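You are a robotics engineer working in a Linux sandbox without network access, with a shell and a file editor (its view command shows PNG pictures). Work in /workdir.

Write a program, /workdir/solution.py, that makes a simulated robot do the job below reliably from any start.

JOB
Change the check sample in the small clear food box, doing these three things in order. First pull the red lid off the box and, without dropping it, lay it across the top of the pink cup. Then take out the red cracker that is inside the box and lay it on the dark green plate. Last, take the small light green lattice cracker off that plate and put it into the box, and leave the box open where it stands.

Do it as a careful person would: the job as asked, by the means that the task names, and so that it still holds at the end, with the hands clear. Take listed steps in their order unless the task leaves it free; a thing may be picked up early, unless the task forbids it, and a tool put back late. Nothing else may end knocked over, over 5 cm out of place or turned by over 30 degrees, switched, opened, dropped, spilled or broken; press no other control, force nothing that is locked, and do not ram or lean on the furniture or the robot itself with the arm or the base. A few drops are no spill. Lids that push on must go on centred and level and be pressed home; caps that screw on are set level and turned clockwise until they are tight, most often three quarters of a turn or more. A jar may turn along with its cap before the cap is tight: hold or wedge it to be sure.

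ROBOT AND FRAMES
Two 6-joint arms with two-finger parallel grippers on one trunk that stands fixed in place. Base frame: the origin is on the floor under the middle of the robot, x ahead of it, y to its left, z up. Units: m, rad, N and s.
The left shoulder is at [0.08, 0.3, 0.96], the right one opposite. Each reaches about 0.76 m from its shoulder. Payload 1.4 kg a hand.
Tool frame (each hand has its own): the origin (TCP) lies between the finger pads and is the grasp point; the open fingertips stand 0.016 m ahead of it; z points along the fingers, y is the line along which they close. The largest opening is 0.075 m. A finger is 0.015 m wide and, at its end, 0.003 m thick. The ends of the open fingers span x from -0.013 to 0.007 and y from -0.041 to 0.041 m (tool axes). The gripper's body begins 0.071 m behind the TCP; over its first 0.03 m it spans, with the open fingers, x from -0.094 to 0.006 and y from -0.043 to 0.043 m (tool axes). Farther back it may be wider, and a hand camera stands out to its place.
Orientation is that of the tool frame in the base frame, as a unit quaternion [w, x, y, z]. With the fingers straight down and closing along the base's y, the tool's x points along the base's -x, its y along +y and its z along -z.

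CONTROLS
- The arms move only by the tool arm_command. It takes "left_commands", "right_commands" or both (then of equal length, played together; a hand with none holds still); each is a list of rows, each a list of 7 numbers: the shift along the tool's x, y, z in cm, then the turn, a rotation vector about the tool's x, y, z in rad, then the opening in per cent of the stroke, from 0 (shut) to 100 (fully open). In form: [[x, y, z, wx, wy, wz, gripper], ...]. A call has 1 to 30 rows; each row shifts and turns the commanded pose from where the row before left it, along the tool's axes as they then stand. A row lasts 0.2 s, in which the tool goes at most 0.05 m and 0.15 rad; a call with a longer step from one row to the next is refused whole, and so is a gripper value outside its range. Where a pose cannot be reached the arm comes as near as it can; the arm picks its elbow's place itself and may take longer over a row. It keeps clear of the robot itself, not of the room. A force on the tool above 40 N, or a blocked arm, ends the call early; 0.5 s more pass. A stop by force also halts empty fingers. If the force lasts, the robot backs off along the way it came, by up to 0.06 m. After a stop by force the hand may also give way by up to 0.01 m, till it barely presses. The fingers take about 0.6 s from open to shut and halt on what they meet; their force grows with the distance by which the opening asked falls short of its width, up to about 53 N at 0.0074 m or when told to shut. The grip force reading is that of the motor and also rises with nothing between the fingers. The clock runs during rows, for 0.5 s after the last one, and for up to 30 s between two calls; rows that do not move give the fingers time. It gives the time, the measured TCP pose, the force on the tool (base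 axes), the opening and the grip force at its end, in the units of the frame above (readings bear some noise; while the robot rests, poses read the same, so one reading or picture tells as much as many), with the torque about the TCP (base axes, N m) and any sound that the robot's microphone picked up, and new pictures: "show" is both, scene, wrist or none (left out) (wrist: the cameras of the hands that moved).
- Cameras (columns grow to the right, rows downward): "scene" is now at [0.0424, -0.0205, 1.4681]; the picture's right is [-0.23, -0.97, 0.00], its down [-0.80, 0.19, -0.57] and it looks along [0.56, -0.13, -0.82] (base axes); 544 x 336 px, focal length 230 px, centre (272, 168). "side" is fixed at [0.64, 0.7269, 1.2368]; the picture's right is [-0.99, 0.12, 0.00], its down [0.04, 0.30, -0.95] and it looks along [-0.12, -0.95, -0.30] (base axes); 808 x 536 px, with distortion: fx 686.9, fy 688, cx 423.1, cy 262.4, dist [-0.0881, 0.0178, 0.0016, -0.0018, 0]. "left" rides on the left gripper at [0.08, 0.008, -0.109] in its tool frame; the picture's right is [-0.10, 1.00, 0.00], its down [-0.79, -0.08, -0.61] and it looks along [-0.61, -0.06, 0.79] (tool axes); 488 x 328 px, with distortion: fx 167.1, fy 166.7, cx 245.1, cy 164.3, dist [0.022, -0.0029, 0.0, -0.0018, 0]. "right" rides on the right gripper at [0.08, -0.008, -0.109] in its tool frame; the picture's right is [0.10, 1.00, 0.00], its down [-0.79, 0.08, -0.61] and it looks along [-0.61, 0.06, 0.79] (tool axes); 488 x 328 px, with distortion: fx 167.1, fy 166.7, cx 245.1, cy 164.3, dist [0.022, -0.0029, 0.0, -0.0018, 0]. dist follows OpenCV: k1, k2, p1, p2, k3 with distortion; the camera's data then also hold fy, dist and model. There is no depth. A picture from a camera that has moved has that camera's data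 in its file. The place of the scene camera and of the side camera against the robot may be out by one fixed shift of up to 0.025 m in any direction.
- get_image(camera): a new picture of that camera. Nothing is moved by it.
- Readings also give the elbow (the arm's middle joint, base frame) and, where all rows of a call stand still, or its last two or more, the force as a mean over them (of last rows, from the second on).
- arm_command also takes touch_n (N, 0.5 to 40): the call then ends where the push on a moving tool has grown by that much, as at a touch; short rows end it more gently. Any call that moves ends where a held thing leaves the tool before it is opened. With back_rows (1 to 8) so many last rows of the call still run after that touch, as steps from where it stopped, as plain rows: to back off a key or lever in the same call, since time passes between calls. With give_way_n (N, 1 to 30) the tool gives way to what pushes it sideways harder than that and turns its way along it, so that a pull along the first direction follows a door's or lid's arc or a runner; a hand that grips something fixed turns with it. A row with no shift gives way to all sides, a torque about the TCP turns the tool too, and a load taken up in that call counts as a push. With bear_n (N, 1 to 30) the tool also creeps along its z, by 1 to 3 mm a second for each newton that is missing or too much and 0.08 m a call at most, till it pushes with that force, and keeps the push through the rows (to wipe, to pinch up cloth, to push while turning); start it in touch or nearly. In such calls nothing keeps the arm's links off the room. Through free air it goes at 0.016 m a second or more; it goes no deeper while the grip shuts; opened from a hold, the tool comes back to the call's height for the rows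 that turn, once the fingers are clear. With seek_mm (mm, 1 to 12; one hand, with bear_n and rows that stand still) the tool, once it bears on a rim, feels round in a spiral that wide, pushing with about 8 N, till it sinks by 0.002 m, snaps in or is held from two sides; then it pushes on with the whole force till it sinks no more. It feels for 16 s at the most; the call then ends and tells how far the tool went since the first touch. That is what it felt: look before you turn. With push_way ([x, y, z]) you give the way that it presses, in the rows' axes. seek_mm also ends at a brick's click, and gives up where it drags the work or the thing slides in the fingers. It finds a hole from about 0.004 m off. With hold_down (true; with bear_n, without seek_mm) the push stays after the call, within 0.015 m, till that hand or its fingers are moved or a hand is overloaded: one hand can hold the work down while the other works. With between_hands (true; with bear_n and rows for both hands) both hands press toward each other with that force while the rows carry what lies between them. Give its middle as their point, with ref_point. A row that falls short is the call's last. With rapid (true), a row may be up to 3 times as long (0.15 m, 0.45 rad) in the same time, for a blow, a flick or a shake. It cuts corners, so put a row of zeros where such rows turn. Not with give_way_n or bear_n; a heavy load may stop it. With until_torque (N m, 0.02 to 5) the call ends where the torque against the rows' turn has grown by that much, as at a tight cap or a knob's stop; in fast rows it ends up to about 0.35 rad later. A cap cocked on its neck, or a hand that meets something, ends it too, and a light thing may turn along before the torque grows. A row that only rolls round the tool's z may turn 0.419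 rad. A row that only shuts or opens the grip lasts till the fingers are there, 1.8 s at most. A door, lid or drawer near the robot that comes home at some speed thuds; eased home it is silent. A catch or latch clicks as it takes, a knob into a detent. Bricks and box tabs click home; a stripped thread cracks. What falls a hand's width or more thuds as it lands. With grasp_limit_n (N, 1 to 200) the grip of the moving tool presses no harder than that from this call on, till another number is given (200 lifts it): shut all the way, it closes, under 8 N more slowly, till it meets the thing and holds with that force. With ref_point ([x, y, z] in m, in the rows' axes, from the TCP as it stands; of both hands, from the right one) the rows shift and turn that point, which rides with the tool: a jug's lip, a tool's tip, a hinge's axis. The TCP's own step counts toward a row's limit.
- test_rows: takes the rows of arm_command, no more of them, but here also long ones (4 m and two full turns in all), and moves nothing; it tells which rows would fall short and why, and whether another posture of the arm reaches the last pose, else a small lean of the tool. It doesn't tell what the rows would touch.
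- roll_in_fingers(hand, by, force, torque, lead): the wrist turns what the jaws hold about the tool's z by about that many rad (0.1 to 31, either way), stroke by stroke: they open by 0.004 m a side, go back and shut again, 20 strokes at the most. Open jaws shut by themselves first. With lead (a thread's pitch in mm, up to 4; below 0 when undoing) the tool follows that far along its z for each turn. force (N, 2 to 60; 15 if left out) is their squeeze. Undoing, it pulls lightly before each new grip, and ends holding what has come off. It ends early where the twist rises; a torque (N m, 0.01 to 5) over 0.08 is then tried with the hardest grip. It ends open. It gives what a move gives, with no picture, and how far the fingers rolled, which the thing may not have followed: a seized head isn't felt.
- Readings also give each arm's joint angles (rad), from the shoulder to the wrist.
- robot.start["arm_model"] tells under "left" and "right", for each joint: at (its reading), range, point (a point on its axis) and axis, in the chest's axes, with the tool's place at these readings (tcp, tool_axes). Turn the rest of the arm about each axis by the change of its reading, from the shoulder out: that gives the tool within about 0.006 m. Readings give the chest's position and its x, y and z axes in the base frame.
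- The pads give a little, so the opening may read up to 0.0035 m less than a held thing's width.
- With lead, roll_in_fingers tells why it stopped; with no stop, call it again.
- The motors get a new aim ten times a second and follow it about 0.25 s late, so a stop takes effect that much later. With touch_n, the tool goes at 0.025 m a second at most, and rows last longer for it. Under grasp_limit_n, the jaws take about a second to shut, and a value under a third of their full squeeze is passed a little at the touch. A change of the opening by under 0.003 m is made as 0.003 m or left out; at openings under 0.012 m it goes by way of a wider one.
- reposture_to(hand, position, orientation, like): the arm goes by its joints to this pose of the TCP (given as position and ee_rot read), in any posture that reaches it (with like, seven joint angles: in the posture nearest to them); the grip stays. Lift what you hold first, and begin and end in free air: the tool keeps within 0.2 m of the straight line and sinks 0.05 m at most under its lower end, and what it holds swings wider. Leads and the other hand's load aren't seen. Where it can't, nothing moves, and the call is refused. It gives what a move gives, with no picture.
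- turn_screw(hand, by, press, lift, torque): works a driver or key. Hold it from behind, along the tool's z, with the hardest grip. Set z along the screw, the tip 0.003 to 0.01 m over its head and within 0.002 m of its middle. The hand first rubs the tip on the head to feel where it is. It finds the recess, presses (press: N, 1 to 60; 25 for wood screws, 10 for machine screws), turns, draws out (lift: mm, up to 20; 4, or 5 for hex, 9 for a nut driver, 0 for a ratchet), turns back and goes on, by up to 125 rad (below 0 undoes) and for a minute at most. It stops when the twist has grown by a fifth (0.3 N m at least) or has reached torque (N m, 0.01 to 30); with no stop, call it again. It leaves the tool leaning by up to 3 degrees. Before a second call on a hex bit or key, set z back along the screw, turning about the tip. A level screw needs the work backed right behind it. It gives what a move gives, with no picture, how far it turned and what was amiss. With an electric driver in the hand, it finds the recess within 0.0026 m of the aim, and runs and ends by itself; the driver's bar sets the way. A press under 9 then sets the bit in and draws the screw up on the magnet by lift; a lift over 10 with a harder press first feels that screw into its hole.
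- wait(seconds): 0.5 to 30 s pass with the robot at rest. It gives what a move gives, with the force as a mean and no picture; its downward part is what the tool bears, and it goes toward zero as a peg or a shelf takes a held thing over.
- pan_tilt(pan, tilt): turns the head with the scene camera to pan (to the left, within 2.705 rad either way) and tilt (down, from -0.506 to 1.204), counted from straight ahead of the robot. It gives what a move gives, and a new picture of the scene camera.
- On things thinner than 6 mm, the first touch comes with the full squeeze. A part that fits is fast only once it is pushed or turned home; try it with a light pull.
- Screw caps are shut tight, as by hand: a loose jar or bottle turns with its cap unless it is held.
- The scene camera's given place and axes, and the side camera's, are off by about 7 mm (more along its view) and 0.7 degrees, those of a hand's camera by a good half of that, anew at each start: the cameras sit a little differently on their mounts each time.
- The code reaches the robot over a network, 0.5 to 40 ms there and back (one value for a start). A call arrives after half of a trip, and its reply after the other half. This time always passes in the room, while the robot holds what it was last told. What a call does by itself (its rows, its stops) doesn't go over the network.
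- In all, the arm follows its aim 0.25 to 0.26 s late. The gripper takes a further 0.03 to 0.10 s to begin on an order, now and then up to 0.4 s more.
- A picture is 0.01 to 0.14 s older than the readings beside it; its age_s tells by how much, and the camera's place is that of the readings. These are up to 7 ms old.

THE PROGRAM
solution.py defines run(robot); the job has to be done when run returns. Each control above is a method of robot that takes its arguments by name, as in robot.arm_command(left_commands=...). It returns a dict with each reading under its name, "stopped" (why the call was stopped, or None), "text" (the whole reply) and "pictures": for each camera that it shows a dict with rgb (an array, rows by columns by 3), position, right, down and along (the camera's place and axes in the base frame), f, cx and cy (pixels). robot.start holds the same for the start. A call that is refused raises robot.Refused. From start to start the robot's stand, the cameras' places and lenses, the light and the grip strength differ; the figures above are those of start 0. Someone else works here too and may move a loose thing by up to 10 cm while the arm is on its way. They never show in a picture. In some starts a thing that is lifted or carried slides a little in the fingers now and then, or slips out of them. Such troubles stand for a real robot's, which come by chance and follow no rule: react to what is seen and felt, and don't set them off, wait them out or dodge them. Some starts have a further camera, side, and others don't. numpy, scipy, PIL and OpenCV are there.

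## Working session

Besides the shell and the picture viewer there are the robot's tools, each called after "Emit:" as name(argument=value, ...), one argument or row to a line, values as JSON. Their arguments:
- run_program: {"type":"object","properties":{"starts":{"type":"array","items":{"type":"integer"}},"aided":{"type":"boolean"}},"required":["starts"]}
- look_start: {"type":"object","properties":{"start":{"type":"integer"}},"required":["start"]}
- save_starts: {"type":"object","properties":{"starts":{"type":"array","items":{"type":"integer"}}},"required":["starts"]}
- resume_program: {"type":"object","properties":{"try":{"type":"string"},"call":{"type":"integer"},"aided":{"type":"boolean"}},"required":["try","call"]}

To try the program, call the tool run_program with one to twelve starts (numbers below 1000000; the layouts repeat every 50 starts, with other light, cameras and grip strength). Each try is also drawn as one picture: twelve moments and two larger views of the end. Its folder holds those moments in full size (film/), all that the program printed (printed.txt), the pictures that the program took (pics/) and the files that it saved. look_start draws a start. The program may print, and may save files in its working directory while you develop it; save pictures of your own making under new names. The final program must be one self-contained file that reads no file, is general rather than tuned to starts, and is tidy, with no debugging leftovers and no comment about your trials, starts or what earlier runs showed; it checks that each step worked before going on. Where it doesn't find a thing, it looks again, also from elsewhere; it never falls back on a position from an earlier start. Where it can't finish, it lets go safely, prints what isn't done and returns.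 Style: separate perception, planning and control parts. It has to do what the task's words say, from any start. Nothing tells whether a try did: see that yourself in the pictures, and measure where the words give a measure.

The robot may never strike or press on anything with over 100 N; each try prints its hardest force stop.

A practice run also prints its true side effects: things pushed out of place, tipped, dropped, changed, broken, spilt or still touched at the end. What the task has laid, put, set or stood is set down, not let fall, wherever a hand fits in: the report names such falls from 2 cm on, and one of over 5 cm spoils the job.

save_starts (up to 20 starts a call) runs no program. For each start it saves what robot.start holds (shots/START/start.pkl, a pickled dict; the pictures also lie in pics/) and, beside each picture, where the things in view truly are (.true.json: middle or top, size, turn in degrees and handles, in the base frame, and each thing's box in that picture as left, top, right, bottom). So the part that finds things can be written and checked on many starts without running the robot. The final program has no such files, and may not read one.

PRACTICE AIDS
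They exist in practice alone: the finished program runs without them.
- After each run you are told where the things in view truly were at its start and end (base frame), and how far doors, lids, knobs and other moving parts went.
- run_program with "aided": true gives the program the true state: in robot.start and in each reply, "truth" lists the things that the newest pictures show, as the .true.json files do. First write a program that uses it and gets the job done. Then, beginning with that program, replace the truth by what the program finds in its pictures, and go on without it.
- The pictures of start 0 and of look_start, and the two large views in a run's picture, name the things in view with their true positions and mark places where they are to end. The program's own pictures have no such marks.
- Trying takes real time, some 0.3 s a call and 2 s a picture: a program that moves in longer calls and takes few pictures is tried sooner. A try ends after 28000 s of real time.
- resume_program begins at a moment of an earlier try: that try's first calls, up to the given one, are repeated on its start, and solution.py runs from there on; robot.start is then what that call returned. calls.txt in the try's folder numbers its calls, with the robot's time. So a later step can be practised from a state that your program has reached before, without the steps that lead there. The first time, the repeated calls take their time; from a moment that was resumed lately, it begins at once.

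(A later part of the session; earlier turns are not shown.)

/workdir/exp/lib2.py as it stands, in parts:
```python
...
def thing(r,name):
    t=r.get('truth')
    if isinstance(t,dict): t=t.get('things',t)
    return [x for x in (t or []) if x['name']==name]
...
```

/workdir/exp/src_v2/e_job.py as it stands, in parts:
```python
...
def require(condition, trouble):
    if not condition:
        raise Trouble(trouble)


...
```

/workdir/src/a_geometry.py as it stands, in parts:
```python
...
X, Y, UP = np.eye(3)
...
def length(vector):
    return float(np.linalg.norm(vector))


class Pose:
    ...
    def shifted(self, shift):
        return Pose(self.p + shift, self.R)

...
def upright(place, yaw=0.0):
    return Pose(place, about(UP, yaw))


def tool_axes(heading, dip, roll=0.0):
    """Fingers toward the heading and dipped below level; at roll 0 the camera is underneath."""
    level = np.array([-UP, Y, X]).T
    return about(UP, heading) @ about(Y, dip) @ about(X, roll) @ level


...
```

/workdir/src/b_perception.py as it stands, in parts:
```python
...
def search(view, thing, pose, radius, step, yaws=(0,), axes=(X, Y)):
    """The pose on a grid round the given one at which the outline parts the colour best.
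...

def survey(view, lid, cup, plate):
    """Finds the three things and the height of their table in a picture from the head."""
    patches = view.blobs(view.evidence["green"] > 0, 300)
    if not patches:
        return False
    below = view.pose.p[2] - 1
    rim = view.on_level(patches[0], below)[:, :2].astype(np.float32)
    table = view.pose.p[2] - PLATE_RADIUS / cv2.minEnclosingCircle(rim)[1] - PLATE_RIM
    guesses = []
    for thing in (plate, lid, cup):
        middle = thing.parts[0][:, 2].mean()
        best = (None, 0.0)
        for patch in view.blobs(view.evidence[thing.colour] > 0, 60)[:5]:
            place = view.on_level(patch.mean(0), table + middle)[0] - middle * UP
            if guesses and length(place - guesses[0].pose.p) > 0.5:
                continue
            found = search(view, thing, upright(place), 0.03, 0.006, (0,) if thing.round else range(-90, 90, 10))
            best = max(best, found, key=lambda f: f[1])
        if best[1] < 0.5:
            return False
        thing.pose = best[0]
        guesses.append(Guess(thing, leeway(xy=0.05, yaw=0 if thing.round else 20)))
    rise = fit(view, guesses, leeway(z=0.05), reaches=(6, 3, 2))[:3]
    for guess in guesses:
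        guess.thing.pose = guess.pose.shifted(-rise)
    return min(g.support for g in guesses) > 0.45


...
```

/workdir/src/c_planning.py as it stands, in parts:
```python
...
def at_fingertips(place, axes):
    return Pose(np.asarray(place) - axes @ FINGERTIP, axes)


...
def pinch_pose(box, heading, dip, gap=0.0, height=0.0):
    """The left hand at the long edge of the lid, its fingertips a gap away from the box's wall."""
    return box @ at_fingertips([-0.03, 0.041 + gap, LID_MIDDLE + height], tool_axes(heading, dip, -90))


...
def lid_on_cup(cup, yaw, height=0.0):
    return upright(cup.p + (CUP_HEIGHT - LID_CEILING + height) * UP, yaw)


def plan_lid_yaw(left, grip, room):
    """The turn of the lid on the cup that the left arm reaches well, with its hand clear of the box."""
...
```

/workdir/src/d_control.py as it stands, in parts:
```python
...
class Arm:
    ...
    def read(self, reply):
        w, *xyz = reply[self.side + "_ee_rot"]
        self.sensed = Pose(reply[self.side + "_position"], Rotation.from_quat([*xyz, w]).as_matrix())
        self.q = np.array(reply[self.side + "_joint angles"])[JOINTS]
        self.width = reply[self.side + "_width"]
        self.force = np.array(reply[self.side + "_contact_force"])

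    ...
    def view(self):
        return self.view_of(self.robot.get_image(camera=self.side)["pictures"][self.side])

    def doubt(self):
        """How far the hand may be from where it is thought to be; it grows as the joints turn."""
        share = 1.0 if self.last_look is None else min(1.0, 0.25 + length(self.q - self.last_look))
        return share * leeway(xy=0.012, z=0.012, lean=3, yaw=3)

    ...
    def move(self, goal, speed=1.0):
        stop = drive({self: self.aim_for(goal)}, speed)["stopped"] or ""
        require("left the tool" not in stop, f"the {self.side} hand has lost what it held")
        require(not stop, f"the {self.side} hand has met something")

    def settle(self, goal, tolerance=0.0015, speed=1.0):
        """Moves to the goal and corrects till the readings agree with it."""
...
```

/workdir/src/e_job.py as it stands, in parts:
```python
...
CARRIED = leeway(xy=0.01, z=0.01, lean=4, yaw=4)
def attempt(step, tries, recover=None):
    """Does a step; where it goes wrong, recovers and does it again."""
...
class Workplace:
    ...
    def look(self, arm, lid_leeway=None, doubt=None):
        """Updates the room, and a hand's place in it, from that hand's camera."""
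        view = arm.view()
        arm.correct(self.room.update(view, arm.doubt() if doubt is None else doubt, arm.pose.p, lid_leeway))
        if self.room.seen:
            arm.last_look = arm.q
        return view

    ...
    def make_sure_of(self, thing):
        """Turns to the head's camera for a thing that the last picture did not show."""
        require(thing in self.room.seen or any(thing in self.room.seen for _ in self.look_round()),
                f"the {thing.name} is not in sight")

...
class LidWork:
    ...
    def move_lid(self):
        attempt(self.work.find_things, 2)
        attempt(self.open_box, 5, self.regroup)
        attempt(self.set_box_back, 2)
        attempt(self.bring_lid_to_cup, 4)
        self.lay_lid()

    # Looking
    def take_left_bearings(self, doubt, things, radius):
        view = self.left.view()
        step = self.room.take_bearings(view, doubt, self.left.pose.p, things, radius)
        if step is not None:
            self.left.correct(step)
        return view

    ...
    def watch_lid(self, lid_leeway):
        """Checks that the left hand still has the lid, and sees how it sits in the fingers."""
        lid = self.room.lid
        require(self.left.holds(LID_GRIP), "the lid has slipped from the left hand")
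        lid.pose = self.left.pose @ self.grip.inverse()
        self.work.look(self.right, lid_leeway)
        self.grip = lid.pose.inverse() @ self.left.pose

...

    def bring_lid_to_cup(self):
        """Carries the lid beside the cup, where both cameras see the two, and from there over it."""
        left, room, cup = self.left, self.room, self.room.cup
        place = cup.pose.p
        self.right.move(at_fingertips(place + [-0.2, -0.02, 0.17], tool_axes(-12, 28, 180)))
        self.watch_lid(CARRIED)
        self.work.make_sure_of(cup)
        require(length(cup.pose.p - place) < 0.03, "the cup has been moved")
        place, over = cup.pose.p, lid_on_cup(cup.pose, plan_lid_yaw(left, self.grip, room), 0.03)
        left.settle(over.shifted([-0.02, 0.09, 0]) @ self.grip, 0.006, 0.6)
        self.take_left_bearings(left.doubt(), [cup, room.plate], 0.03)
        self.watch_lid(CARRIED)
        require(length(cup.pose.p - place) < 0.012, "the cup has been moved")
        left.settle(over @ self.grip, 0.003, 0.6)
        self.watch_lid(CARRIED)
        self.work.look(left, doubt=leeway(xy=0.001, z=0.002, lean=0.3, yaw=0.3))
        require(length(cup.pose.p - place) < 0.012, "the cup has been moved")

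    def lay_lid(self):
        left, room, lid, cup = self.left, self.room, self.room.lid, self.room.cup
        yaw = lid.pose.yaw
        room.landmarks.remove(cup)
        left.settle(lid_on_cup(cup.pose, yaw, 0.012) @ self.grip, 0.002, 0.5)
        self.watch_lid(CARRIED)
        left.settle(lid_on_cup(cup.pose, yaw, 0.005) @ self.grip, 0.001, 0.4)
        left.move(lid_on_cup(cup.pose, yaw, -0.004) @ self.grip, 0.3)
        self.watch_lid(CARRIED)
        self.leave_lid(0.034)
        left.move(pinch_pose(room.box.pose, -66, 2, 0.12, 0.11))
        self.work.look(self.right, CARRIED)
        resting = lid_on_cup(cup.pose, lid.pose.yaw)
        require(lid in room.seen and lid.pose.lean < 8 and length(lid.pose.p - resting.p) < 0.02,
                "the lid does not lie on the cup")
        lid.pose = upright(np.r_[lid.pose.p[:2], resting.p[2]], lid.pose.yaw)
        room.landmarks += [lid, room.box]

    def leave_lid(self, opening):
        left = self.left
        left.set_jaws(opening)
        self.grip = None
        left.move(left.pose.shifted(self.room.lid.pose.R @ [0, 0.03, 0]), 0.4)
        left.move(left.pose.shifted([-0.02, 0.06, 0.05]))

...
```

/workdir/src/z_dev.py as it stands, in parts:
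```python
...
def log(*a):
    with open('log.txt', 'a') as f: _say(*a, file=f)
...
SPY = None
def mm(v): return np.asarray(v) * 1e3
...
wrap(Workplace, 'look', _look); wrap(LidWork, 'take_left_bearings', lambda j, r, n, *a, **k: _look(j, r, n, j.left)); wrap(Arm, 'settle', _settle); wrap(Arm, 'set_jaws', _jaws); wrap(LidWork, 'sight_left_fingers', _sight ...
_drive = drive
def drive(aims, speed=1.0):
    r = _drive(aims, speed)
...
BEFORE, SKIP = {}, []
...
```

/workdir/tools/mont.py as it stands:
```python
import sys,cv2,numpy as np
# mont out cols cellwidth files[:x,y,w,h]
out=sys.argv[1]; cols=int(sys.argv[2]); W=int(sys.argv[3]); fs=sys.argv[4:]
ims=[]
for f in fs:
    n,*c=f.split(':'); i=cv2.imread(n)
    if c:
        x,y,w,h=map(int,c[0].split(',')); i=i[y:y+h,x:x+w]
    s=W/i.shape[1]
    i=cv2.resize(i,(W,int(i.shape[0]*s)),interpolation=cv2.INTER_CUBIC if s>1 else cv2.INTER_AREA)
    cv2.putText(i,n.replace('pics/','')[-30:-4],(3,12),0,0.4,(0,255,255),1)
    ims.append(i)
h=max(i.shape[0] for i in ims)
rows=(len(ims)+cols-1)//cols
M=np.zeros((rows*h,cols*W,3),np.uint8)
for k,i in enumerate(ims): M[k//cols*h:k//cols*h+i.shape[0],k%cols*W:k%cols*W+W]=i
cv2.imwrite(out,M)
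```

Emit:
run_program(
  starts=[18,19,20],
  aided=true,
)

```text
start 18: the program ran to its end; ended at 232 s after 199 calls; force stops 0; side effects: none; picture: runs/056_start18/film.png
truly, at the start (base frame, m): food box middle [0.5, 0.03, 0.83], turned 0.0 degrees; cracker middle [0.5, 0.03, 0.812], turned -90.0 degrees; side plate middle [0.51, -0.18, 0.81], turned -90.0 degrees; cracker middle [0.51, -0.18, 0.814], turned -90.0 degrees; marker pen middle [0.63, -0.351, 0.808], turned -90.0 degrees; lid middle [0.5, 0.03, 0.859], turned 0.0 degrees; marker cap middle [0.682, -0.351, 0.809], turned -90.0 degrees; top left chest drawer middle [0.554, 0.194, 0.644], slid to 0.0 (shut 0.0, open 0.343); top right chest drawer middle [0.554, -0.194, 0.644], slid to 0.0 (shut 0.0, open 0.343); dial middle [0.71, -0.3, 0.848], turned to 0.0 degrees (shut 0.0, open 355.0); kitchen timer middle [0.71, -0.3, 0.817], turned -90.0 degrees; plastic cup middle [0.66, -0.05, 0.85], turned -90.0 degrees; tumbler middle [0.78, 0.33, 0.846], turned -90.0 degrees; dish cloth middle [0.582, 0.638, 0.801], its own corners [[0.478, 0.747, 0.801], [0.472, 0.54, 0.801], [0.681, 0.533, 0.801], [0.686, 0.74, 0.802]], 100% lying open
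truly, at the end (base frame, m): food box middle [0.502, 0.03, 0.83], turned -15.0 degrees; cracker middle [0.486, -0.148, 0.814], turned -107.0 degrees; side plate middle [0.51, -0.18, 0.81], turned -90.0 degrees; cracker middle [0.504, 0.036, 0.812], turned -90.0 degrees; marker pen middle [0.63, -0.351, 0.808], turned -90.0 degrees; marker cap middle [0.682, -0.351, 0.809], turned -90.0 degrees; dial middle [0.71, -0.3, 0.848], turned to 0.0 degrees (shut 0.0, open 355.0); kitchen timer middle [0.71, -0.3, 0.817], turned -90.0 degrees; lid middle [0.662, -0.05, 0.898], turned -5.0 degrees; plastic cup middle [0.66, -0.05, 0.85], turned -90.0 degrees; top left chest drawer middle [0.554, 0.194, 0.644], slid to 0.0 (shut 0.0, open 0.343); top right chest drawer middle [0.554, -0.194, 0.644], slid to 0.0 (shut 0.0, open 0.343); dish cloth middle [0.582, 0.638, 0.801], its own corners [[0.478, 0.747, 0.801], [0.472, 0.54, 0.801], [0.681, 0.533, 0.801], [0.686, 0.74, 0.802]], 100% lying open
truly, parts that move: top left chest drawer slides from 0 (shut) to 343 (open) mm: 0 at the start, 0 to 0 on the way, 0 at the end; top right chest drawer slides from 0 (shut) to 343 (open) mm: 0 at the start, 0 to 0 on the way, 0 at the end; dial turns from 0 (shut) to 355 (open) degrees: 0 at the start, 0 to 0 on the way, 0 at the end; middle left chest drawer slides from 0 (shut) to 343 (open) mm: 0 at the start, 0 to 0 on the way, 0 at the end; middle right chest drawer slides from 0 (shut) to 343 (open) mm: 0 at the start, 0 to 0 on the way, 0 at the end
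The lid lies on the cup, the red cracker on the plate, the green one in the open box.

start 19: the program ran to its end; ended at 219 s after 188 calls; force stops 0; side effects: none; picture: runs/056_start19/film.png
truly, at the start (base frame, m): food box middle [0.45, 0.13, 0.83], turned 0.0 degrees; cracker middle [0.45, 0.13, 0.812], turned -90.0 degrees; side plate middle [0.46, -0.08, 0.81], turned -90.0 degrees; cracker middle [0.46, -0.08, 0.814], turned -90.0 degrees; lid middle [0.45, 0.13, 0.859], turned 0.0 degrees; marker pen middle [0.58, -0.251, 0.808], turned -90.0 degrees; marker cap middle [0.632, -0.251, 0.809], turned -90.0 degrees; top left chest drawer middle [0.504, 0.294, 0.644], slid to 0.0 (shut 0.0, open 0.343); dial middle [0.66, -0.2, 0.848], turned to 0.0 degrees (shut 0.0, open 355.0); kitchen timer middle [0.66, -0.2, 0.817], turned -90.0 degrees; plastic cup middle [0.61, 0.05, 0.85], turned -90.0 degrees; top right chest drawer middle [0.504, -0.094, 0.644], slid to 0.0 (shut 0.0, open 0.343); tumbler middle [0.73, 0.43, 0.846], turned -90.0 degrees
truly, at the end (base frame, m): food box middle [0.447, 0.121, 0.83], turned -8.0 degrees; cracker middle [0.437, -0.046, 0.814], turned -74.0 degrees; side plate middle [0.46, -0.08, 0.81], turned -90.0 degrees; cracker middle [0.447, 0.121, 0.812], turned -115.0 degrees; marker pen middle [0.58, -0.251, 0.808], turned -90.0 degrees; marker cap middle [0.632, -0.251, 0.809], turned -90.0 degrees; dial middle [0.66, -0.2, 0.848], turned to 0.0 degrees (shut 0.0, open 355.0); kitchen timer middle [0.66, -0.2, 0.817], turned -90.0 degrees; lid middle [0.618, 0.046, 0.898], turned -19.0 degrees; plastic cup middle [0.61, 0.05, 0.85], turned -90.0 degrees; top left chest drawer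 middle [0.504, 0.294, 0.644], slid to 0.0 (shut 0.0, open 0.343); tumbler middle [0.73, 0.43, 0.846], turned -90.0 degrees
truly, parts that move: top left chest drawer slides from 0 (shut) to 343 (open) mm: 0 at the start, 0 to 0 on the way, 0 at the end; dial turns from 0 (shut) to 355 (open) degrees: 0 at the start, 0 to 0 on the way, 0 at the end; top right chest drawer slides from 0 (shut) to 343 (open) mm: 0 at the start, 0 to 0 on the way, 0 at the end; middle left chest drawer slides from 0 (shut) to 343 (open) mm: 0 at the start, 0 to 0 on the way, 0 at the end; middle right chest drawer slides from 0 (shut) to 343 (open) mm: 0 at the start, 0 to 0 on the way, 0 at the end
The lid lies on the cup, the red cracker on the plate, the green one in the open box.

start 20: the program ran to its end; ended at 229 s after 191 calls; force stops 0; side effects: none; picture: runs/056_start20/film.png
truly, at the start (base frame, m): food box middle [0.5, 0.08, 0.83], turned 0.0 degrees; cracker middle [0.5, 0.08, 0.812], turned -90.0 degrees; side plate middle [0.51, -0.13, 0.81], turned -90.0 degrees; cracker middle [0.51, -0.13, 0.814], turned -90.0 degrees; marker pen middle [0.63, -0.301, 0.808], turned -90.0 degrees; lid middle [0.5, 0.08, 0.859], turned 0.0 degrees; top left chest drawer middle [0.554, 0.244, 0.644], slid to 0.0 (shut 0.0, open 0.343); marker cap middle [0.682, -0.301, 0.809], turned -90.0 degrees; dial middle [0.71, -0.25, 0.848], turned to 0.0 degrees (shut 0.0, open 355.0); kitchen timer middle [0.71, -0.25, 0.817], turned -90.0 degrees; top right chest drawer middle [0.554, -0.144, 0.644], slid to 0.0 (shut 0.0, open 0.343); tumbler middle [0.78, 0.38, 0.846], turned -90.0 degrees; plastic cup middle [0.66, 0.0, 0.85], turned -90.0 degrees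; dish cloth middle [0.582, 0.688, 0.801], its own corners [[0.478, 0.797, 0.801], [0.472, 0.59, 0.801], [0.681, 0.583, 0.801], [0.686, 0.79, 0.802]], 100% lying open
truly, at the end (base frame, m): food box middle [0.497, 0.072, 0.83], turned -12.0 degrees; cracker middle [0.494, -0.089, 0.814], turned -61.0 degrees; side plate middle [0.51, -0.13, 0.81], turned -90.0 degrees; cracker middle [0.499, 0.076, 0.812], turned -126.0 degrees; marker pen middle [0.63, -0.301, 0.808], turned -90.0 degrees; marker cap middle [0.682, -0.301, 0.809], turned -90.0 degrees; dial middle [0.71, -0.25, 0.848], turned to 0.0 degrees (shut 0.0, open 355.0); kitchen timer middle [0.71, -0.25, 0.817], turned -90.0 degrees; top left chest drawer middle [0.554, 0.244, 0.644], slid to 0.0 (shut 0.0, open 0.343); lid middle [0.663, 0.001, 0.898], turned -4.0 degrees
truly, parts that move: top left chest drawer slides from 0 (shut) to 343 (open) mm: 0 at the start, 0 to 0 on the way, 0 at the end; dial turns from 0 (shut) to 355 (open) degrees: 0 at the start, 0 to 0 on the way, 0 at the end; top right chest drawer slides from 0 (shut) to 343 (open) mm: 0 at the start, 0 to 0 on the way, 0 at the end; middle left chest drawer slides from 0 (shut) to 343 (open) mm: 0 at the start, 0 to 0 on the way, 0 at the end; middle right chest drawer slides from 0 (shut) to 343 (open) mm: 0 at the start, 0 to 0 on the way, 0 at the end
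The lid lies on the cup, the red cracker on the plate, the green one in the open box.
```

```bash
cd /workdir; for s in 18 19 20; do awk '/== bring_lid/,/== take_out/' runs/056_start$s/log.txt | grep look | cut -c1-190; awk '/== check_all/,/^end/' runs/056_start$s/log.txt | cut -c1-150; done; f=""; for s in 18 19; do for n in $(awk '/== bring_lid/,/== lay_lid/' runs/056_start$s/log.txt | grep "look l" | sed 's/\[\([0-9]*\)\].*/\1/'); do f="$f runs/056_start$s/o$(printf %03d $n).jpg"; done; done; python3 tools/mont.py view/m.png 2 560 $f
```

```text
[93] look r err [ 9.6 -0.3  1.3] [-1.   1.2 -1.3] seen clp lid [521.3  67.5 950.6] y-15.0 t4.6 tip [ -21.1 -131.4   90.5] cup [661.7 -38.1] lid*[524  55 934] y-15 t4
[95] look l err [ 3.7  4.6 15.6] [-0.1  2.5  4.3] seen clp lid [521.3  67.5 950.6] y-15.0 t4.6 tip [83.2 55.9 47.5] cup [661.7 -38.1] lid*[647  44 926] y-4 t2
[96] look r err [ 9.7 -0.5  1.1] [-1.1  1.2 -1.3] seen clp lid [646.6  57.4 942. ] y-4.8 t1.6 tip [-171.3 -123.9  106.6] cup [661.1 -38. ] lid*[647  44 926] y-4 t2
[98] look r err [ 9.8 -0.5  0.8] [-1.2  1.3 -1.3] seen lp lid [658.3 -40.1 940.6] y-4.9 t0.9 tip [-191.8  -28.1  101.8] cup [661.1 -38. ] lid*[659 -52 925] y-5 t1
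[99] look l err [ 3.6  4.6 16.5] [-0.1  2.5  4.3] seen c lid [658.3 -40.1 940.6] y-4.9 t0.9 tip [-31.1  41.1  63. ] cup [661.6 -38.7] lid*[659 -52 925] y-5 t1
[102] look r err [ 9.8 -0.3  0.8] [-1.2  1.3 -1.2] seen lp lid [662.2 -41.  924.2] y-4.9 t0.7 tip [-195.5  -28.6  118.4] cup [661.6 -38.7] lid*[662 -53 910] y-5 t1
[111] look r err [ 9.7 -0.2  0.6] [-1.2  1.3 -1.2] seen lp lid [662.7 -38.5 912.7] y-5.0 t0.8 tip [-195.1  -31.4  131.9] cup [661.6 -38.7] lid*[663 -51 898] y-5 t0
[116] look r err [ 9.7 -0.2  0.6] [-1.2  1.3 -1.2] seen lp lid [662.  -38.3 913. ] y-5.1 t1.0 tip [-194.1  -32.2  131.8] cup [661.6 -38.7] lid*[662 -50 898] y-5 t0
== check_all call 191 t 220.4
[192] settle r n1 miss [-1.5 -1.1  0.1] [-0.3 -0.1  0.3] q [0.23, 0.43, 1.27, 1.13, 1.31, -0.77]
[193] look r err [-1.7  2.2  7.8] [-0.5  5.7 -5.4] seen blp box [515.5  41.  814.2] y-16.0 plate [ 513.4 -176.1] tip [ 472.7 -185.1  981.8] food box*[
      spot red True [ 489.8 -142.4  822. ] red*[ 486 -148  814] y-107 t0
[194] look r err [-1.6  2.5  8. ] [-0.5  5.7 -5.4] seen blp box [515.5  40.2 814.2] y-16.2 plate [ 513.4 -175.9] tip [ 472.8 -184.8  982. ] food box*[
      spot green False [517.4  52.2 818.2] green*[504  36 812] y-90 t0
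[195] settle r n1 miss [-3.3 -1.  -0.4] [ 0.1 -0.  -0. ] q [0.13, 0.54, 1.25, 1.14, 1.24, -1.25]
[196] look r err [-1.3  1.1  9.9] [-0.1  5.9 -5.4] seen blp box [515.5  41.5 814.2] y-14.7 plate [ 514.4 -176. ] tip [ 498.9 -221.1  946.9] food box*[
      spot green True [514.9  43.5 818.2] green*[504  36 812] y-90 t0
[197] settle r n1 miss [ 0.4 -0.2 -3.6] [0.1 0.3 0.2] q [0.22, 0.46, 1.28, 1.08, 1.32, -0.81]
    lid*[662 -50 898] y-5 t0 food box*[502  30 830] y-15 t0 red*[ 486 -148  814] y-107 t0 green*[504  36 812] y-90 t0 plastic cup*[660 -50 850] y-90 t
PRINT The lid lies on the cup, the red cracker on the plate, the green one in the open box.
end call 199 t 231.9
[95] look r err [-5.6 -3.8 -2.8] [-0.4  0.  -1.3] seen clp lid [461.6 152.9 932. ] y-8.3 t5.7 tip [ -40.1 -127.8  115. ] cup [604.   45.4] lid*[467 155 929] y-7 t6
[97] look l err [ 22.  -16.5  -1.9] [-0.4  1.   0.7] seen clp lid [461.6 152.9 932. ] y-8.3 t5.7 tip [110.9  41.8  52.6] cup [604.   45.4] lid*[593 137 933] y-18 t1
[98] look r err [-5.3 -4.  -2.9] [-0.5  0.1 -1.4] seen clp lid [587.9 132.4 935.2] y-19.6 t1.4 tip [-141.  -161.3   99.7] cup [604.2  45.6] lid*[593 137 933] y-18 t1
[101] look r err [-5.3 -4.  -3.1] [-0.6  0.1 -1.3] seen clp lid [602.1  45.1 916.8] y-21.2 t1.4 tip [-182.7  -86.9  117.9] cup [604.7  45.9] lid*[606  50 917] y-19 t2
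[102] look l err [ 21.8 -16.3  -7. ] [-0.2  1.   0.7] seen c lid [602.1  45.1 916.8] y-21.2 t1.4 tip [-25.4  42.2  65.4] cup [613.7  41.4] lid*[606  50 917] y-19 t2
[105] look r err [-5.3 -3.9 -3.5] [-0.7  0.2 -1.3] seen lp lid [616.3  42.4 919.8] y-20.6 t0.6 tip [-196.7  -88.9  115.9] cup [613.7  41.4] lid*[620  48 921] y-19 t1
[113] look r err [-5.2 -3.9 -3.7] [-0.8  0.2 -1.3] seen lp lid [614.3  41.1 897.4] y-21.2 t0.3 tip [-194.5  -88.8  137.5] cup [613.7  41.4] lid*[618  46 899] y-19 t1
[118] look r err [-5.2 -4.  -3.8] [-0.8  0.3 -1.3] seen lp lid [613.6  41.3 896.7] y-21.4 t1.5 tip [-191.8  -89.   142.5] cup [613.7  41.4] lid*[618  46 898] y-19 t0
== check_all call 182 t 211.7
[183] settle l n1 miss [ 0.6 -0.2  1.6] [-0.2 -0.4 -0.1] q [0.4, 0.27, 1.51, 1.0, 1.37, -0.45]
[184] look l err [ 3.   8.7 -0.5] [ 4.9  1.8 -4.2] seen blp box [445.6 121.2 801.8] y-9.3 plate [453.4 -80.7] tip [420.2 140.2 970.2] food box*[447 12
      spot red True [433.2 -46.8 809.4] red*[437 -46 814] y-74 t0
[185] look l err [ 3.2  8.7 -0.5] [ 4.8  1.9 -4.2] seen blp box [445.7 121.2 801.8] y-9.3 plate [453.4 -80.9] tip [420.4 140.2 970.2] food box*[447 12
      spot green True [447.  121.9 805.8] green*[447 121 812] y-115 t0
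[186] settle l n1 miss [ 0.3 -0.   1.4] [-0.  -0.5 -0. ] q [0.4, 0.25, 1.56, 0.95, 1.35, -0.44]
    lid*[618  46 898] y-19 t0 food box*[447 121 830] y-8 t0 red*[437 -46 814] y-74 t0 green*[447 121 812] y-115 t0 plastic cup*[610  50 850] y-90 t0 s
PRINT The lid lies on the cup, the red cracker on the plate, the green one in the open box.
end call 188 t 219.4
[99] look r err [ 0.1 13.9 -2.2] [-0.3 -0.7 -0.8] seen clp lid [520.8 123.2 931.7] y-7.8 t6.6 tip [ -32.3 -136.5  103.5] cup [662.9  10. ] lid*[519 110 930] y-7 t6
[102] look l err [-1.5 16.9 -2.6] [ 0.9 -3.   0. ] seen clp lid [520.8 123.2 931.7] y-7.8 t6.6 tip [88.7 35.5 47.6] cup [662.9  10. ] lid*[642  90 929] y-4 t2
[103] look r err [-0.4 13.8 -2.3] [-0.3 -0.6 -0.8] seen clp lid [646.5 101.7 930.1] y-4.9 t1.9 tip [-170.6 -122.9  107.3] cup [663.1  10.5] lid*[642  90 929] y-4 t2
[105] look r err [-0.2 13.9 -2.6] [-0.4 -0.7 -0.8] seen lp lid [659.7   8.5 924.6] y-5.0 t0.9 tip [-192.8  -31.8  105.1] cup [663.1  10.5] lid*[658  -2 923] y-4 t2
[106] look l err [-1.5 16.9 -2.6] [ 0.9 -3.   0. ] seen  lid [659.7   8.5 924.6] y-5.0 t0.9 tip [-33.4  42.8  60.3] cup [663.1  10.5] lid*[658  -2 923] y-4 t2
[109] look r err [-0.1 14.1 -2.8] [-0.4 -0.6 -0.7] seen lp lid [662.7   8.3 910.4] y-4.9 t0.6 tip [-196.   -31.9  118.1] cup [663.1  10.5] lid*[661  -2 910] y-4 t1
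[112] look r err [-0.1 14.1 -2.9] [-0.4 -0.6 -0.7] seen lp lid [664.4  11.2 899.3] y-4.8 t1.1 tip [-195.6  -35.3  134.1] cup [663.1  10.5] lid*[663   1 898] y-4 t0
[117] look r err [-0.1 14.  -3.1] [-0.5 -0.6 -0.7] seen lp lid [664.4  11.5 899.3] y-4.9 t1.0 tip [-195.7  -36.1  133.6] cup [663.1  10.5] lid*[663   1 898] y-4 t0
== check_all call 185 t 219.9
[186] settle l n1 miss [ 0.2  1.6 -1.2] [ 0.2 -0.3 -0. ] q [0.46, 0.62, 1.01, 1.21, 1.44, -0.42]
[187] look l err [ 3.4 12.2  5.5] [ 0.8  0.6 -3.1] seen blp box [498.1  82.8 800.7] y-11.2 plate [ 509.8 -114.4] tip [472.  102.7 969.2] food box*[497
      spot red True [499.3 -76.3 808.3] red*[494 -89 814] y-61 t0
[188] look l err [ 3.5 12.1  5.7] [ 0.9  0.7 -3. ] seen blp box [498.2  82.8 800.7] y-11.2 plate [ 509.7 -114.2] tip [472.  102.7 969.3] food box*[497
      spot green True [501.2  88.  804.7] green*[499  76 812] y-126 t0
[189] settle l n1 miss [ 0.9  1.6 -0.2] [ 0.  -0.1  0.4] q [0.46, 0.57, 1.11, 1.12, 1.42, -0.42]
    lid*[663   1 898] y-4 t0 food box*[497  72 830] y-12 t0 red*[494 -89 814] y-61 t0 green*[499  76 812] y-126 t0 plastic cup*[660   0 850] y-90 t0 s
PRINT The lid lies on the cup, the red cracker on the plate, the green one in the open box.
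end call 191 t 228.9
```

View /workdir/view/m.png

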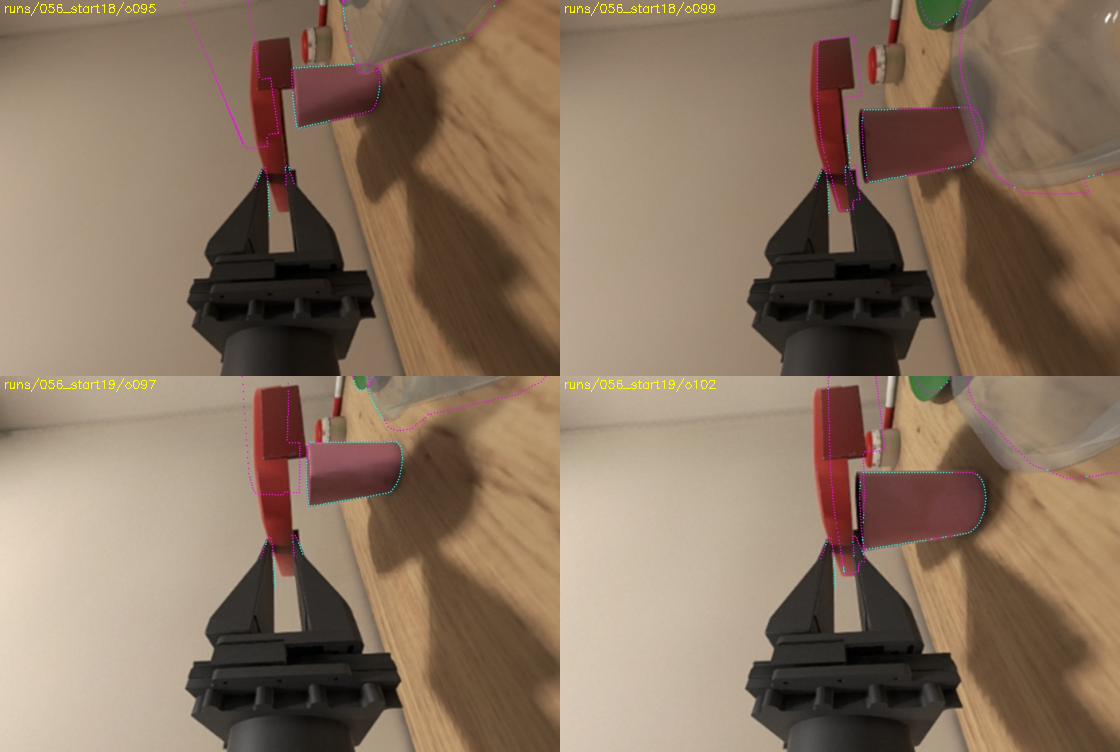

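```bash
cd /workdir; python3 - <<'EOF'
p='/workdir/src/e_job.py'; s=open(p).read()
old=s[s.index("    def bring_lid_to_cup"):s.index("    def leave_lid")]
new='''    def bring_lid_to_cup(self):
        """Carries the lid beside the cup and then over it, where only the left camera still sees the cup."""
        left, room, cup = self.left, self.room, self.room.cup
        place = cup.pose.p
        self.right.move(at_fingertips(place + [-0.2, -0.02, 0.17], tool_axes(-12, 28, 180)))
        self.watch_lid(CARRIED)
        self.work.make_sure_of(cup)
        require(length(cup.pose.p - place) < 0.03, "the cup has been moved")
        place, over = cup.pose.p, lid_on_cup(cup.pose, plan_lid_yaw(left, self.grip, room), 0.038)
        left.settle(over.shifted([-0.02, 0.09, 0]) @ self.grip, 0.006, 0.6)
        self.take_left_bearings(left.doubt(), [cup, room.plate], 0.03)
        self.watch_lid(CARRIED)
        require(length(cup.pose.p - place) < 0.012, "the cup has been moved")
        left.settle(over @ self.grip, 0.003, 0.6)
        self.watch_lid(CARRIED)
        require(length(cup.pose.p - place) < 0.012 and not seen_elsewhere(left.view(), cup, 0.022),
                "the cup has been moved")
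        return over.yaw

    def bring_lid_back(self):
        self.left.settle(self.room.box.pose.shifted([0, 0.03, 0.08]) @ self.grip, 0.006, 0.6)

    def lay_lid(self, yaw):
        left, room, lid = self.left, self.room, self.room.lid
        resting = lid_on_cup(room.cup.pose, yaw)
        room.landmarks.remove(room.cup)
        left.settle(resting.shifted(0.016 * UP) @ self.grip, 0.002, 0.5)
        self.watch_lid(CARRIED)
        left.settle(resting.shifted(0.005 * UP) @ self.grip, 0.0015, 0.4)
        for _ in range(3):
            left.move(resting.shifted(-0.004 * UP) @ self.grip, 0.3)
            self.watch_lid(CARRIED)
            if lid.pose.p[2] < resting.p[2] + 0.005:
                break
        self.leave_lid(0.034)
        left.move(pinch_pose(room.box.pose, -66, 2, 0.12, 0.11))
        self.work.look(self.right, CARRIED)
        require(lid in room.seen and lid.pose.lean < 8 and length(lid.pose.p - resting.p) < 0.02,
                "the lid does not lie on the cup")
        lid.pose = upright(np.r_[lid.pose.p[:2], resting.p[2]], lid.pose.yaw)
        room.landmarks += [lid, room.box]

'''
s=s.replace(old,new).replace('''        attempt(self.bring_lid_to_cup, 4)
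        self.lay_lid()
''','''        self.lay_lid(attempt(self.bring_lid_to_cup, 4, self.bring_lid_back))
''')
open(p,'w').write(s)
p='/workdir/src/b_perception.py'; s=open(p).read()
s=s.replace('''def survey(view''','''def seen_elsewhere(view, thing, tolerance):
    """Whether the view clearly shows the thing away from where it is thought to be."""
    pose, score = search(view, thing, thing.pose, 0.112, 0.008)
    return score > 0.5 and length(pose.p - thing.pose.p) > tolerance


def survey(view''')
open(p,'w').write(s)
p='/workdir/src/z_dev.py'; s=open(p).read()
s=s.replace("_drive = drive\n","""_se = seen_elsewhere
def seen_elsewhere(view, thing, tol):
    pose, score = search(view, thing, thing.pose, 0.112, 0.008); log('      elsewhere', mm(pose.p - thing.pose.p), round(score, 2), 'near', round(search(view, thing, thing.pose, 0.016, 0.008)[1], 2))
    return _se(view, thing, tol)
_drive = drive
""")
open(p,'w').write(s)
EOF
cat > exp/m1.py <<'EOF'

# emulated "someone moved it": the belief is shifted, so the thing turns up elsewhere
_rng = None
def _away(d):
    a = _rng.uniform(0, 2*np.pi); return d * np.array([np.cos(a), np.sin(a), 0])
def _shift(thing, v): thing.pose = thing.pose.shifted(v); log('   SHIFT', thing.name, mm(v))
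def _b1(j):
    global _rng
    _rng = np.random.default_rng(int(SPY.start['pictures']['scene']['rgb'].sum()) % 100000)
    v = _away(0.09); v[1] = abs(v[1]); _shift(j.room.lid, v)
BEFORE['pinch_lid'] = _b1
BEFORE['bring_lid_to_cup'] = lambda j: _shift(j.room.cup, _away(0.09))
def _b3(j):
    v = _away(0.08); _shift(j.room.plate, v)
BEFORE['take_out_red'] = _b3
def _b4(j):
    v = _away(0.07); _shift(j.room.box, v); j.places['green'] = j.places['green'] + _away(0.05)
BEFORE['put_in_green'] = _b4
EOF
./dev.sh None "" 1 exp/m1.py && echo built
```

```text
built
```

Emit:
run_program(
  starts=[21,22,23,24],
  aided=true,
)

```text
start 21: the program ran to its end; ended at 241 s after 210 calls; force stops 0; side effects: none; picture: runs/057_start21/film.png
truly, at the start (base frame, m): food box middle [0.4, 0.08, 0.83], turned 0.0 degrees; cracker middle [0.4, 0.08, 0.812], turned -90.0 degrees; side plate middle [0.41, -0.13, 0.81], turned -90.0 degrees; cracker middle [0.41, -0.13, 0.814], turned -90.0 degrees; marker pen middle [0.53, -0.301, 0.808], turned -90.0 degrees; marker cap middle [0.582, -0.301, 0.809], turned -90.0 degrees; dial middle [0.61, -0.25, 0.848], turned to 0.0 degrees (shut 0.0, open 355.0); lid middle [0.4, 0.08, 0.859], turned 0.0 degrees; kitchen timer middle [0.61, -0.25, 0.817], turned -90.0 degrees; top left chest drawer middle [0.454, 0.244, 0.644], slid to 0.0 (shut 0.0, open 0.343); top right chest drawer middle [0.454, -0.144, 0.644], slid to 0.0 (shut 0.0, open 0.343); tumbler middle [0.68, 0.38, 0.846], turned -90.0 degrees; plastic cup middle [0.56, 0.0, 0.85], turned -90.0 degrees; dish cloth middle [0.482, 0.688, 0.801], its own corners [[0.378, 0.797, 0.801], [0.372, 0.59, 0.801], [0.581, 0.583, 0.801], [0.586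, 0.79, 0.802]], 100% lying open
truly, at the end (base frame, m): food box middle [0.395, 0.071, 0.83], turned -7.0 degrees; cracker middle [0.361, -0.132, 0.814], turned -101.0 degrees; side plate middle [0.409, -0.13, 0.81], turned -90.0 degrees; cracker middle [0.394, 0.067, 0.812], turned -80.0 degrees; marker pen middle [0.53, -0.301, 0.808], turned -90.0 degrees; marker cap middle [0.582, -0.301, 0.809], turned -90.0 degrees; dial middle [0.61, -0.25, 0.848], turned to 0.0 degrees (shut 0.0, open 355.0); kitchen timer middle [0.61, -0.25, 0.817], turned -90.0 degrees; tumbler middle [0.68, 0.38, 0.846], turned -90.0 degrees; lid middle [0.559, -0.002, 0.898], turned -13.0 degrees; top left chest drawer middle [0.454, 0.244, 0.644], slid to 0.0 (shut 0.0, open 0.343); plastic cup middle [0.56, 0.0, 0.85], turned -90.0 degrees; top right chest drawer middle [0.454, -0.144, 0.644], slid to 0.0 (shut 0.0, open 0.343)
truly, parts that move: dial turns from 0 (shut) to 355 (open) degrees: 0 at the start, 0 to 0 on the way, 0 at the end; top left chest drawer slides from 0 (shut) to 343 (open) mm: 0 at the start, 0 to 0 on the way, 0 at the end; top right chest drawer slides from 0 (shut) to 343 (open) mm: 0 at the start, 0 to 0 on the way, 0 at the end; middle left chest drawer slides from 0 (shut) to 343 (open) mm: 0 at the start, 0 to 0 on the way, 0 at the end; middle right chest drawer slides from 0 (shut) to 343 (open) mm: 0 at the start, 0 to 0 on the way, 0 at the end
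Trying again: the box has been moved.
Trying again: the cup has been moved.
The lid lies on the cup, the red cracker on the plate, the green one in the open box.

start 22: the program ran to its end; ended at 237 s after 205 calls; force stops 0; side effects: none; picture: runs/057_start22/film.png
truly, at the start (base frame, m): food box middle [0.45, 0.03, 0.83], turned 0.0 degrees; cracker middle [0.45, 0.03, 0.812], turned -90.0 degrees; side plate middle [0.46, -0.18, 0.81], turned -90.0 degrees; cracker middle [0.46, -0.18, 0.814], turned -90.0 degrees; marker pen middle [0.58, -0.351, 0.808], turned -90.0 degrees; marker cap middle [0.632, -0.351, 0.809], turned -90.0 degrees; dial middle [0.66, -0.3, 0.848], turned to 0.0 degrees (shut 0.0, open 355.0); kitchen timer middle [0.66, -0.3, 0.817], turned -90.0 degrees; lid middle [0.45, 0.03, 0.859], turned 0.0 degrees; top right chest drawer middle [0.504, -0.194, 0.644], slid to 0.0 (shut 0.0, open 0.343); top left chest drawer middle [0.504, 0.194, 0.644], slid to 0.0 (shut 0.0, open 0.343); plastic cup middle [0.61, -0.05, 0.85], turned -90.0 degrees; tumbler middle [0.73, 0.33, 0.846], turned -90.0 degrees; dish cloth middle [0.532, 0.638, 0.801], its own corners [[0.428, 0.747, 0.801], [0.422, 0.54, 0.801], [0.631, 0.533, 0.801], [0.636, 0.74, 0.802]], 100% lying open
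truly, at the end (base frame, m): food box middle [0.448, 0.037, 0.83], turned -12.0 degrees; cracker middle [0.421, -0.157, 0.814], turned -107.0 degrees; side plate middle [0.46, -0.18, 0.81], turned -90.0 degrees; cracker middle [0.453, 0.039, 0.812], turned -83.0 degrees; marker pen middle [0.58, -0.351, 0.808], turned -90.0 degrees; dial middle [0.66, -0.3, 0.848], turned to 0.0 degrees (shut 0.0, open 355.0); marker cap middle [0.632, -0.351, 0.809], turned -90.0 degrees; kitchen timer middle [0.66, -0.3, 0.817], turned -90.0 degrees; lid middle [0.606, -0.051, 0.898], turned -19.0 degrees; plastic cup middle [0.61, -0.05, 0.85], turned -90.0 degrees; top right chest drawer middle [0.504, -0.194, 0.644], slid to 0.0 (shut 0.0, open 0.343); dish cloth middle [0.532, 0.638, 0.801], its own corners [[0.428, 0.747, 0.801], [0.422, 0.54, 0.801], [0.631, 0.533, 0.801], [0.636, 0.74, 0.802]], 100% lying open; tumbler middle [0.73, 0.33, 0.846], turned -90.0 degrees; top left chest drawer middle [0.504, 0.194, 0.644], slid to 0.0 (shut 0.0, open 0.343)
truly, parts that move: dial turns from 0 (shut) to 355 (open) degrees: 0 at the start, 0 to 0 on the way, 0 at the end; top right chest drawer slides from 0 (shut) to 343 (open) mm: 0 at the start, 0 to 0 on the way, 0 at the end; top left chest drawer slides from 0 (shut) to 343 (open) mm: 0 at the start, 0 to 0 on the way, 0 at the end; middle left chest drawer slides from 0 (shut) to 343 (open) mm: 0 at the start, 0 to 0 on the way, 0 at the end; middle right chest drawer slides from 0 (shut) to 343 (open) mm: 0 at the start, 0 to 0 on the way, 0 at the end
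Trying again: the box has been moved.
Trying again: the cup has been moved.
The lid lies on the cup, the red cracker on the plate, the green one in the open box.

start 23: the program ran to its end; ended at 237 s after 202 calls; force stops 0; side effects: none; picture: runs/057_start23/film.png
truly, at the start (base frame, m): food box middle [0.45, 0.08, 0.83], turned 0.0 degrees; cracker middle [0.45, 0.08, 0.812], turned -90.0 degrees; side plate middle [0.46, -0.13, 0.81], turned -90.0 degrees; cracker middle [0.46, -0.13, 0.814], turned -90.0 degrees; marker pen middle [0.58, -0.301, 0.808], turned -90.0 degrees; lid middle [0.45, 0.08, 0.859], turned 0.0 degrees; marker cap middle [0.632, -0.301, 0.809], turned -90.0 degrees; top left chest drawer middle [0.504, 0.244, 0.644], slid to 0.0 (shut 0.0, open 0.343); dial middle [0.66, -0.25, 0.848], turned to 0.0 degrees (shut 0.0, open 355.0); kitchen timer middle [0.66, -0.25, 0.817], turned -90.0 degrees; top right chest drawer middle [0.504, -0.144, 0.644], slid to 0.0 (shut 0.0, open 0.343); tumbler middle [0.73, 0.38, 0.846], turned -90.0 degrees; plastic cup middle [0.61, 0.0, 0.85], turned -90.0 degrees; dish cloth middle [0.532, 0.688, 0.801], its own corners [[0.428, 0.797, 0.801], [0.422, 0.59, 0.801], [0.631, 0.583, 0.801], [0.636, 0.79, 0.802]], 100% lying open
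truly, at the end (base frame, m): food box middle [0.44, 0.081, 0.83], turned -9.0 degrees; cracker middle [0.42, -0.103, 0.814], turned -106.0 degrees; side plate middle [0.459, -0.13, 0.81], turned -90.0 degrees; cracker middle [0.441, 0.079, 0.812], turned -115.0 degrees; marker pen middle [0.58, -0.301, 0.808], turned -90.0 degrees; marker cap middle [0.632, -0.301, 0.809], turned -90.0 degrees; dial middle [0.66, -0.25, 0.848], turned to 0.0 degrees (shut 0.0, open 355.0); kitchen timer middle [0.66, -0.25, 0.817], turned -90.0 degrees; top left chest drawer middle [0.504, 0.244, 0.644], slid to 0.0 (shut 0.0, open 0.343); lid middle [0.613, -0.002, 0.898], turned 0.0 degrees; tumbler middle [0.73, 0.38, 0.846], turned -90.0 degrees; plastic cup middle [0.61, 0.0, 0.85], turned -90.0 degrees; top right chest drawer middle [0.504, -0.144, 0.644], slid to 0.0 (shut 0.0, open 0.343)
truly, parts that move: top left chest drawer slides from 0 (shut) to 343 (open) mm: 0 at the start, 0 to 0 on the way, 0 at the end; dial turns from 0 (shut) to 355 (open) degrees: 0 at the start, 0 to 0 on the way, 0 at the end; top right chest drawer slides from 0 (shut) to 343 (open) mm: 0 at the start, 0 to 0 on the way, 0 at the end; middle left chest drawer slides from 0 (shut) to 343 (open) mm: 0 at the start, 0 to 0 on the way, 0 at the end; middle right chest drawer slides from 0 (shut) to 343 (open) mm: 0 at the start, 0 to 0 on the way, 0 at the end
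Trying again: the box has been moved.
Trying again: the cup has been moved.
The lid lies on the cup, the red cracker on the plate, the green one in the open box.

start 24: the program ran to its end; ended at 247 s after 209 calls; force stops 0; side effects: none; picture: runs/057_start24/film.png
truly, at the start (base frame, m): food box middle [0.5, 0.03, 0.83], turned 0.0 degrees; cracker middle [0.5, 0.03, 0.812], turned -90.0 degrees; side plate middle [0.51, -0.18, 0.81], turned -90.0 degrees; cracker middle [0.51, -0.18, 0.814], turned -90.0 degrees; marker pen middle [0.63, -0.351, 0.808], turned -90.0 degrees; lid middle [0.5, 0.03, 0.859], turned 0.0 degrees; marker cap middle [0.682, -0.351, 0.809], turned -90.0 degrees; top right chest drawer middle [0.554, -0.194, 0.644], slid to 0.0 (shut 0.0, open 0.343); top left chest drawer middle [0.554, 0.194, 0.644], slid to 0.0 (shut 0.0, open 0.343); dial middle [0.71, -0.3, 0.848], turned to 0.0 degrees (shut 0.0, open 355.0); kitchen timer middle [0.71, -0.3, 0.817], turned -90.0 degrees; plastic cup middle [0.66, -0.05, 0.85], turned -90.0 degrees; tumbler middle [0.78, 0.33, 0.846], turned -90.0 degrees; dish cloth middle [0.582, 0.638, 0.801], its own corners [[0.478, 0.747, 0.801], [0.472, 0.54, 0.801], [0.681, 0.533, 0.801], [0.686, 0.74, 0.802]], 100% lying open
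truly, at the end (base frame, m): food box middle [0.488, 0.033, 0.83], turned -15.0 degrees; cracker middle [0.488, -0.146, 0.814], turned -106.0 degrees; side plate middle [0.51, -0.18, 0.81], turned -90.0 degrees; cracker middle [0.495, 0.042, 0.812], turned -86.0 degrees; marker pen middle [0.63, -0.351, 0.808], turned -90.0 degrees; marker cap middle [0.682, -0.351, 0.809], turned -90.0 degrees; dial middle [0.71, -0.3, 0.848], turned to 0.0 degrees (shut 0.0, open 355.0); kitchen timer middle [0.71, -0.3, 0.817], turned -90.0 degrees; top left chest drawer middle [0.554, 0.194, 0.644], slid to 0.0 (shut 0.0, open 0.343); lid middle [0.659, -0.051, 0.898], turned -2.0 degrees; dish cloth middle [0.582, 0.638, 0.801], its own corners [[0.478, 0.747, 0.801], [0.472, 0.54, 0.801], [0.681, 0.533, 0.801], [0.686, 0.74, 0.802]], 100% lying open; tumbler middle [0.78, 0.33, 0.846], turned -90.0 degrees; plastic cup middle [0.66, -0.05, 0.85], turned -90.0 degrees; top right chest drawer middle [0.554, -0.194, 0.644], slid to 0.0 (shut 0.0, open 0.343)
truly, parts that move: top right chest drawer slides from 0 (shut) to 343 (open) mm: 0 at the start, 0 to 0 on the way, 0 at the end; top left chest drawer slides from 0 (shut) to 343 (open) mm: 0 at the start, 0 to 0 on the way, 0 at the end; dial turns from 0 (shut) to 355 (open) degrees: 0 at the start, 0 to 0 on the way, 0 at the end; middle left chest drawer slides from 0 (shut) to 343 (open) mm: 0 at the start, 0 to 0 on the way, 0 at the end; middle right chest drawer slides from 0 (shut) to 343 (open) mm: 0 at the start, 0 to 0 on the way, 0 at the end
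Trying again: the box has been moved.
Trying again: the cup has been moved.
The lid lies on the cup, the red cracker on the plate, the green one in the open box.
```

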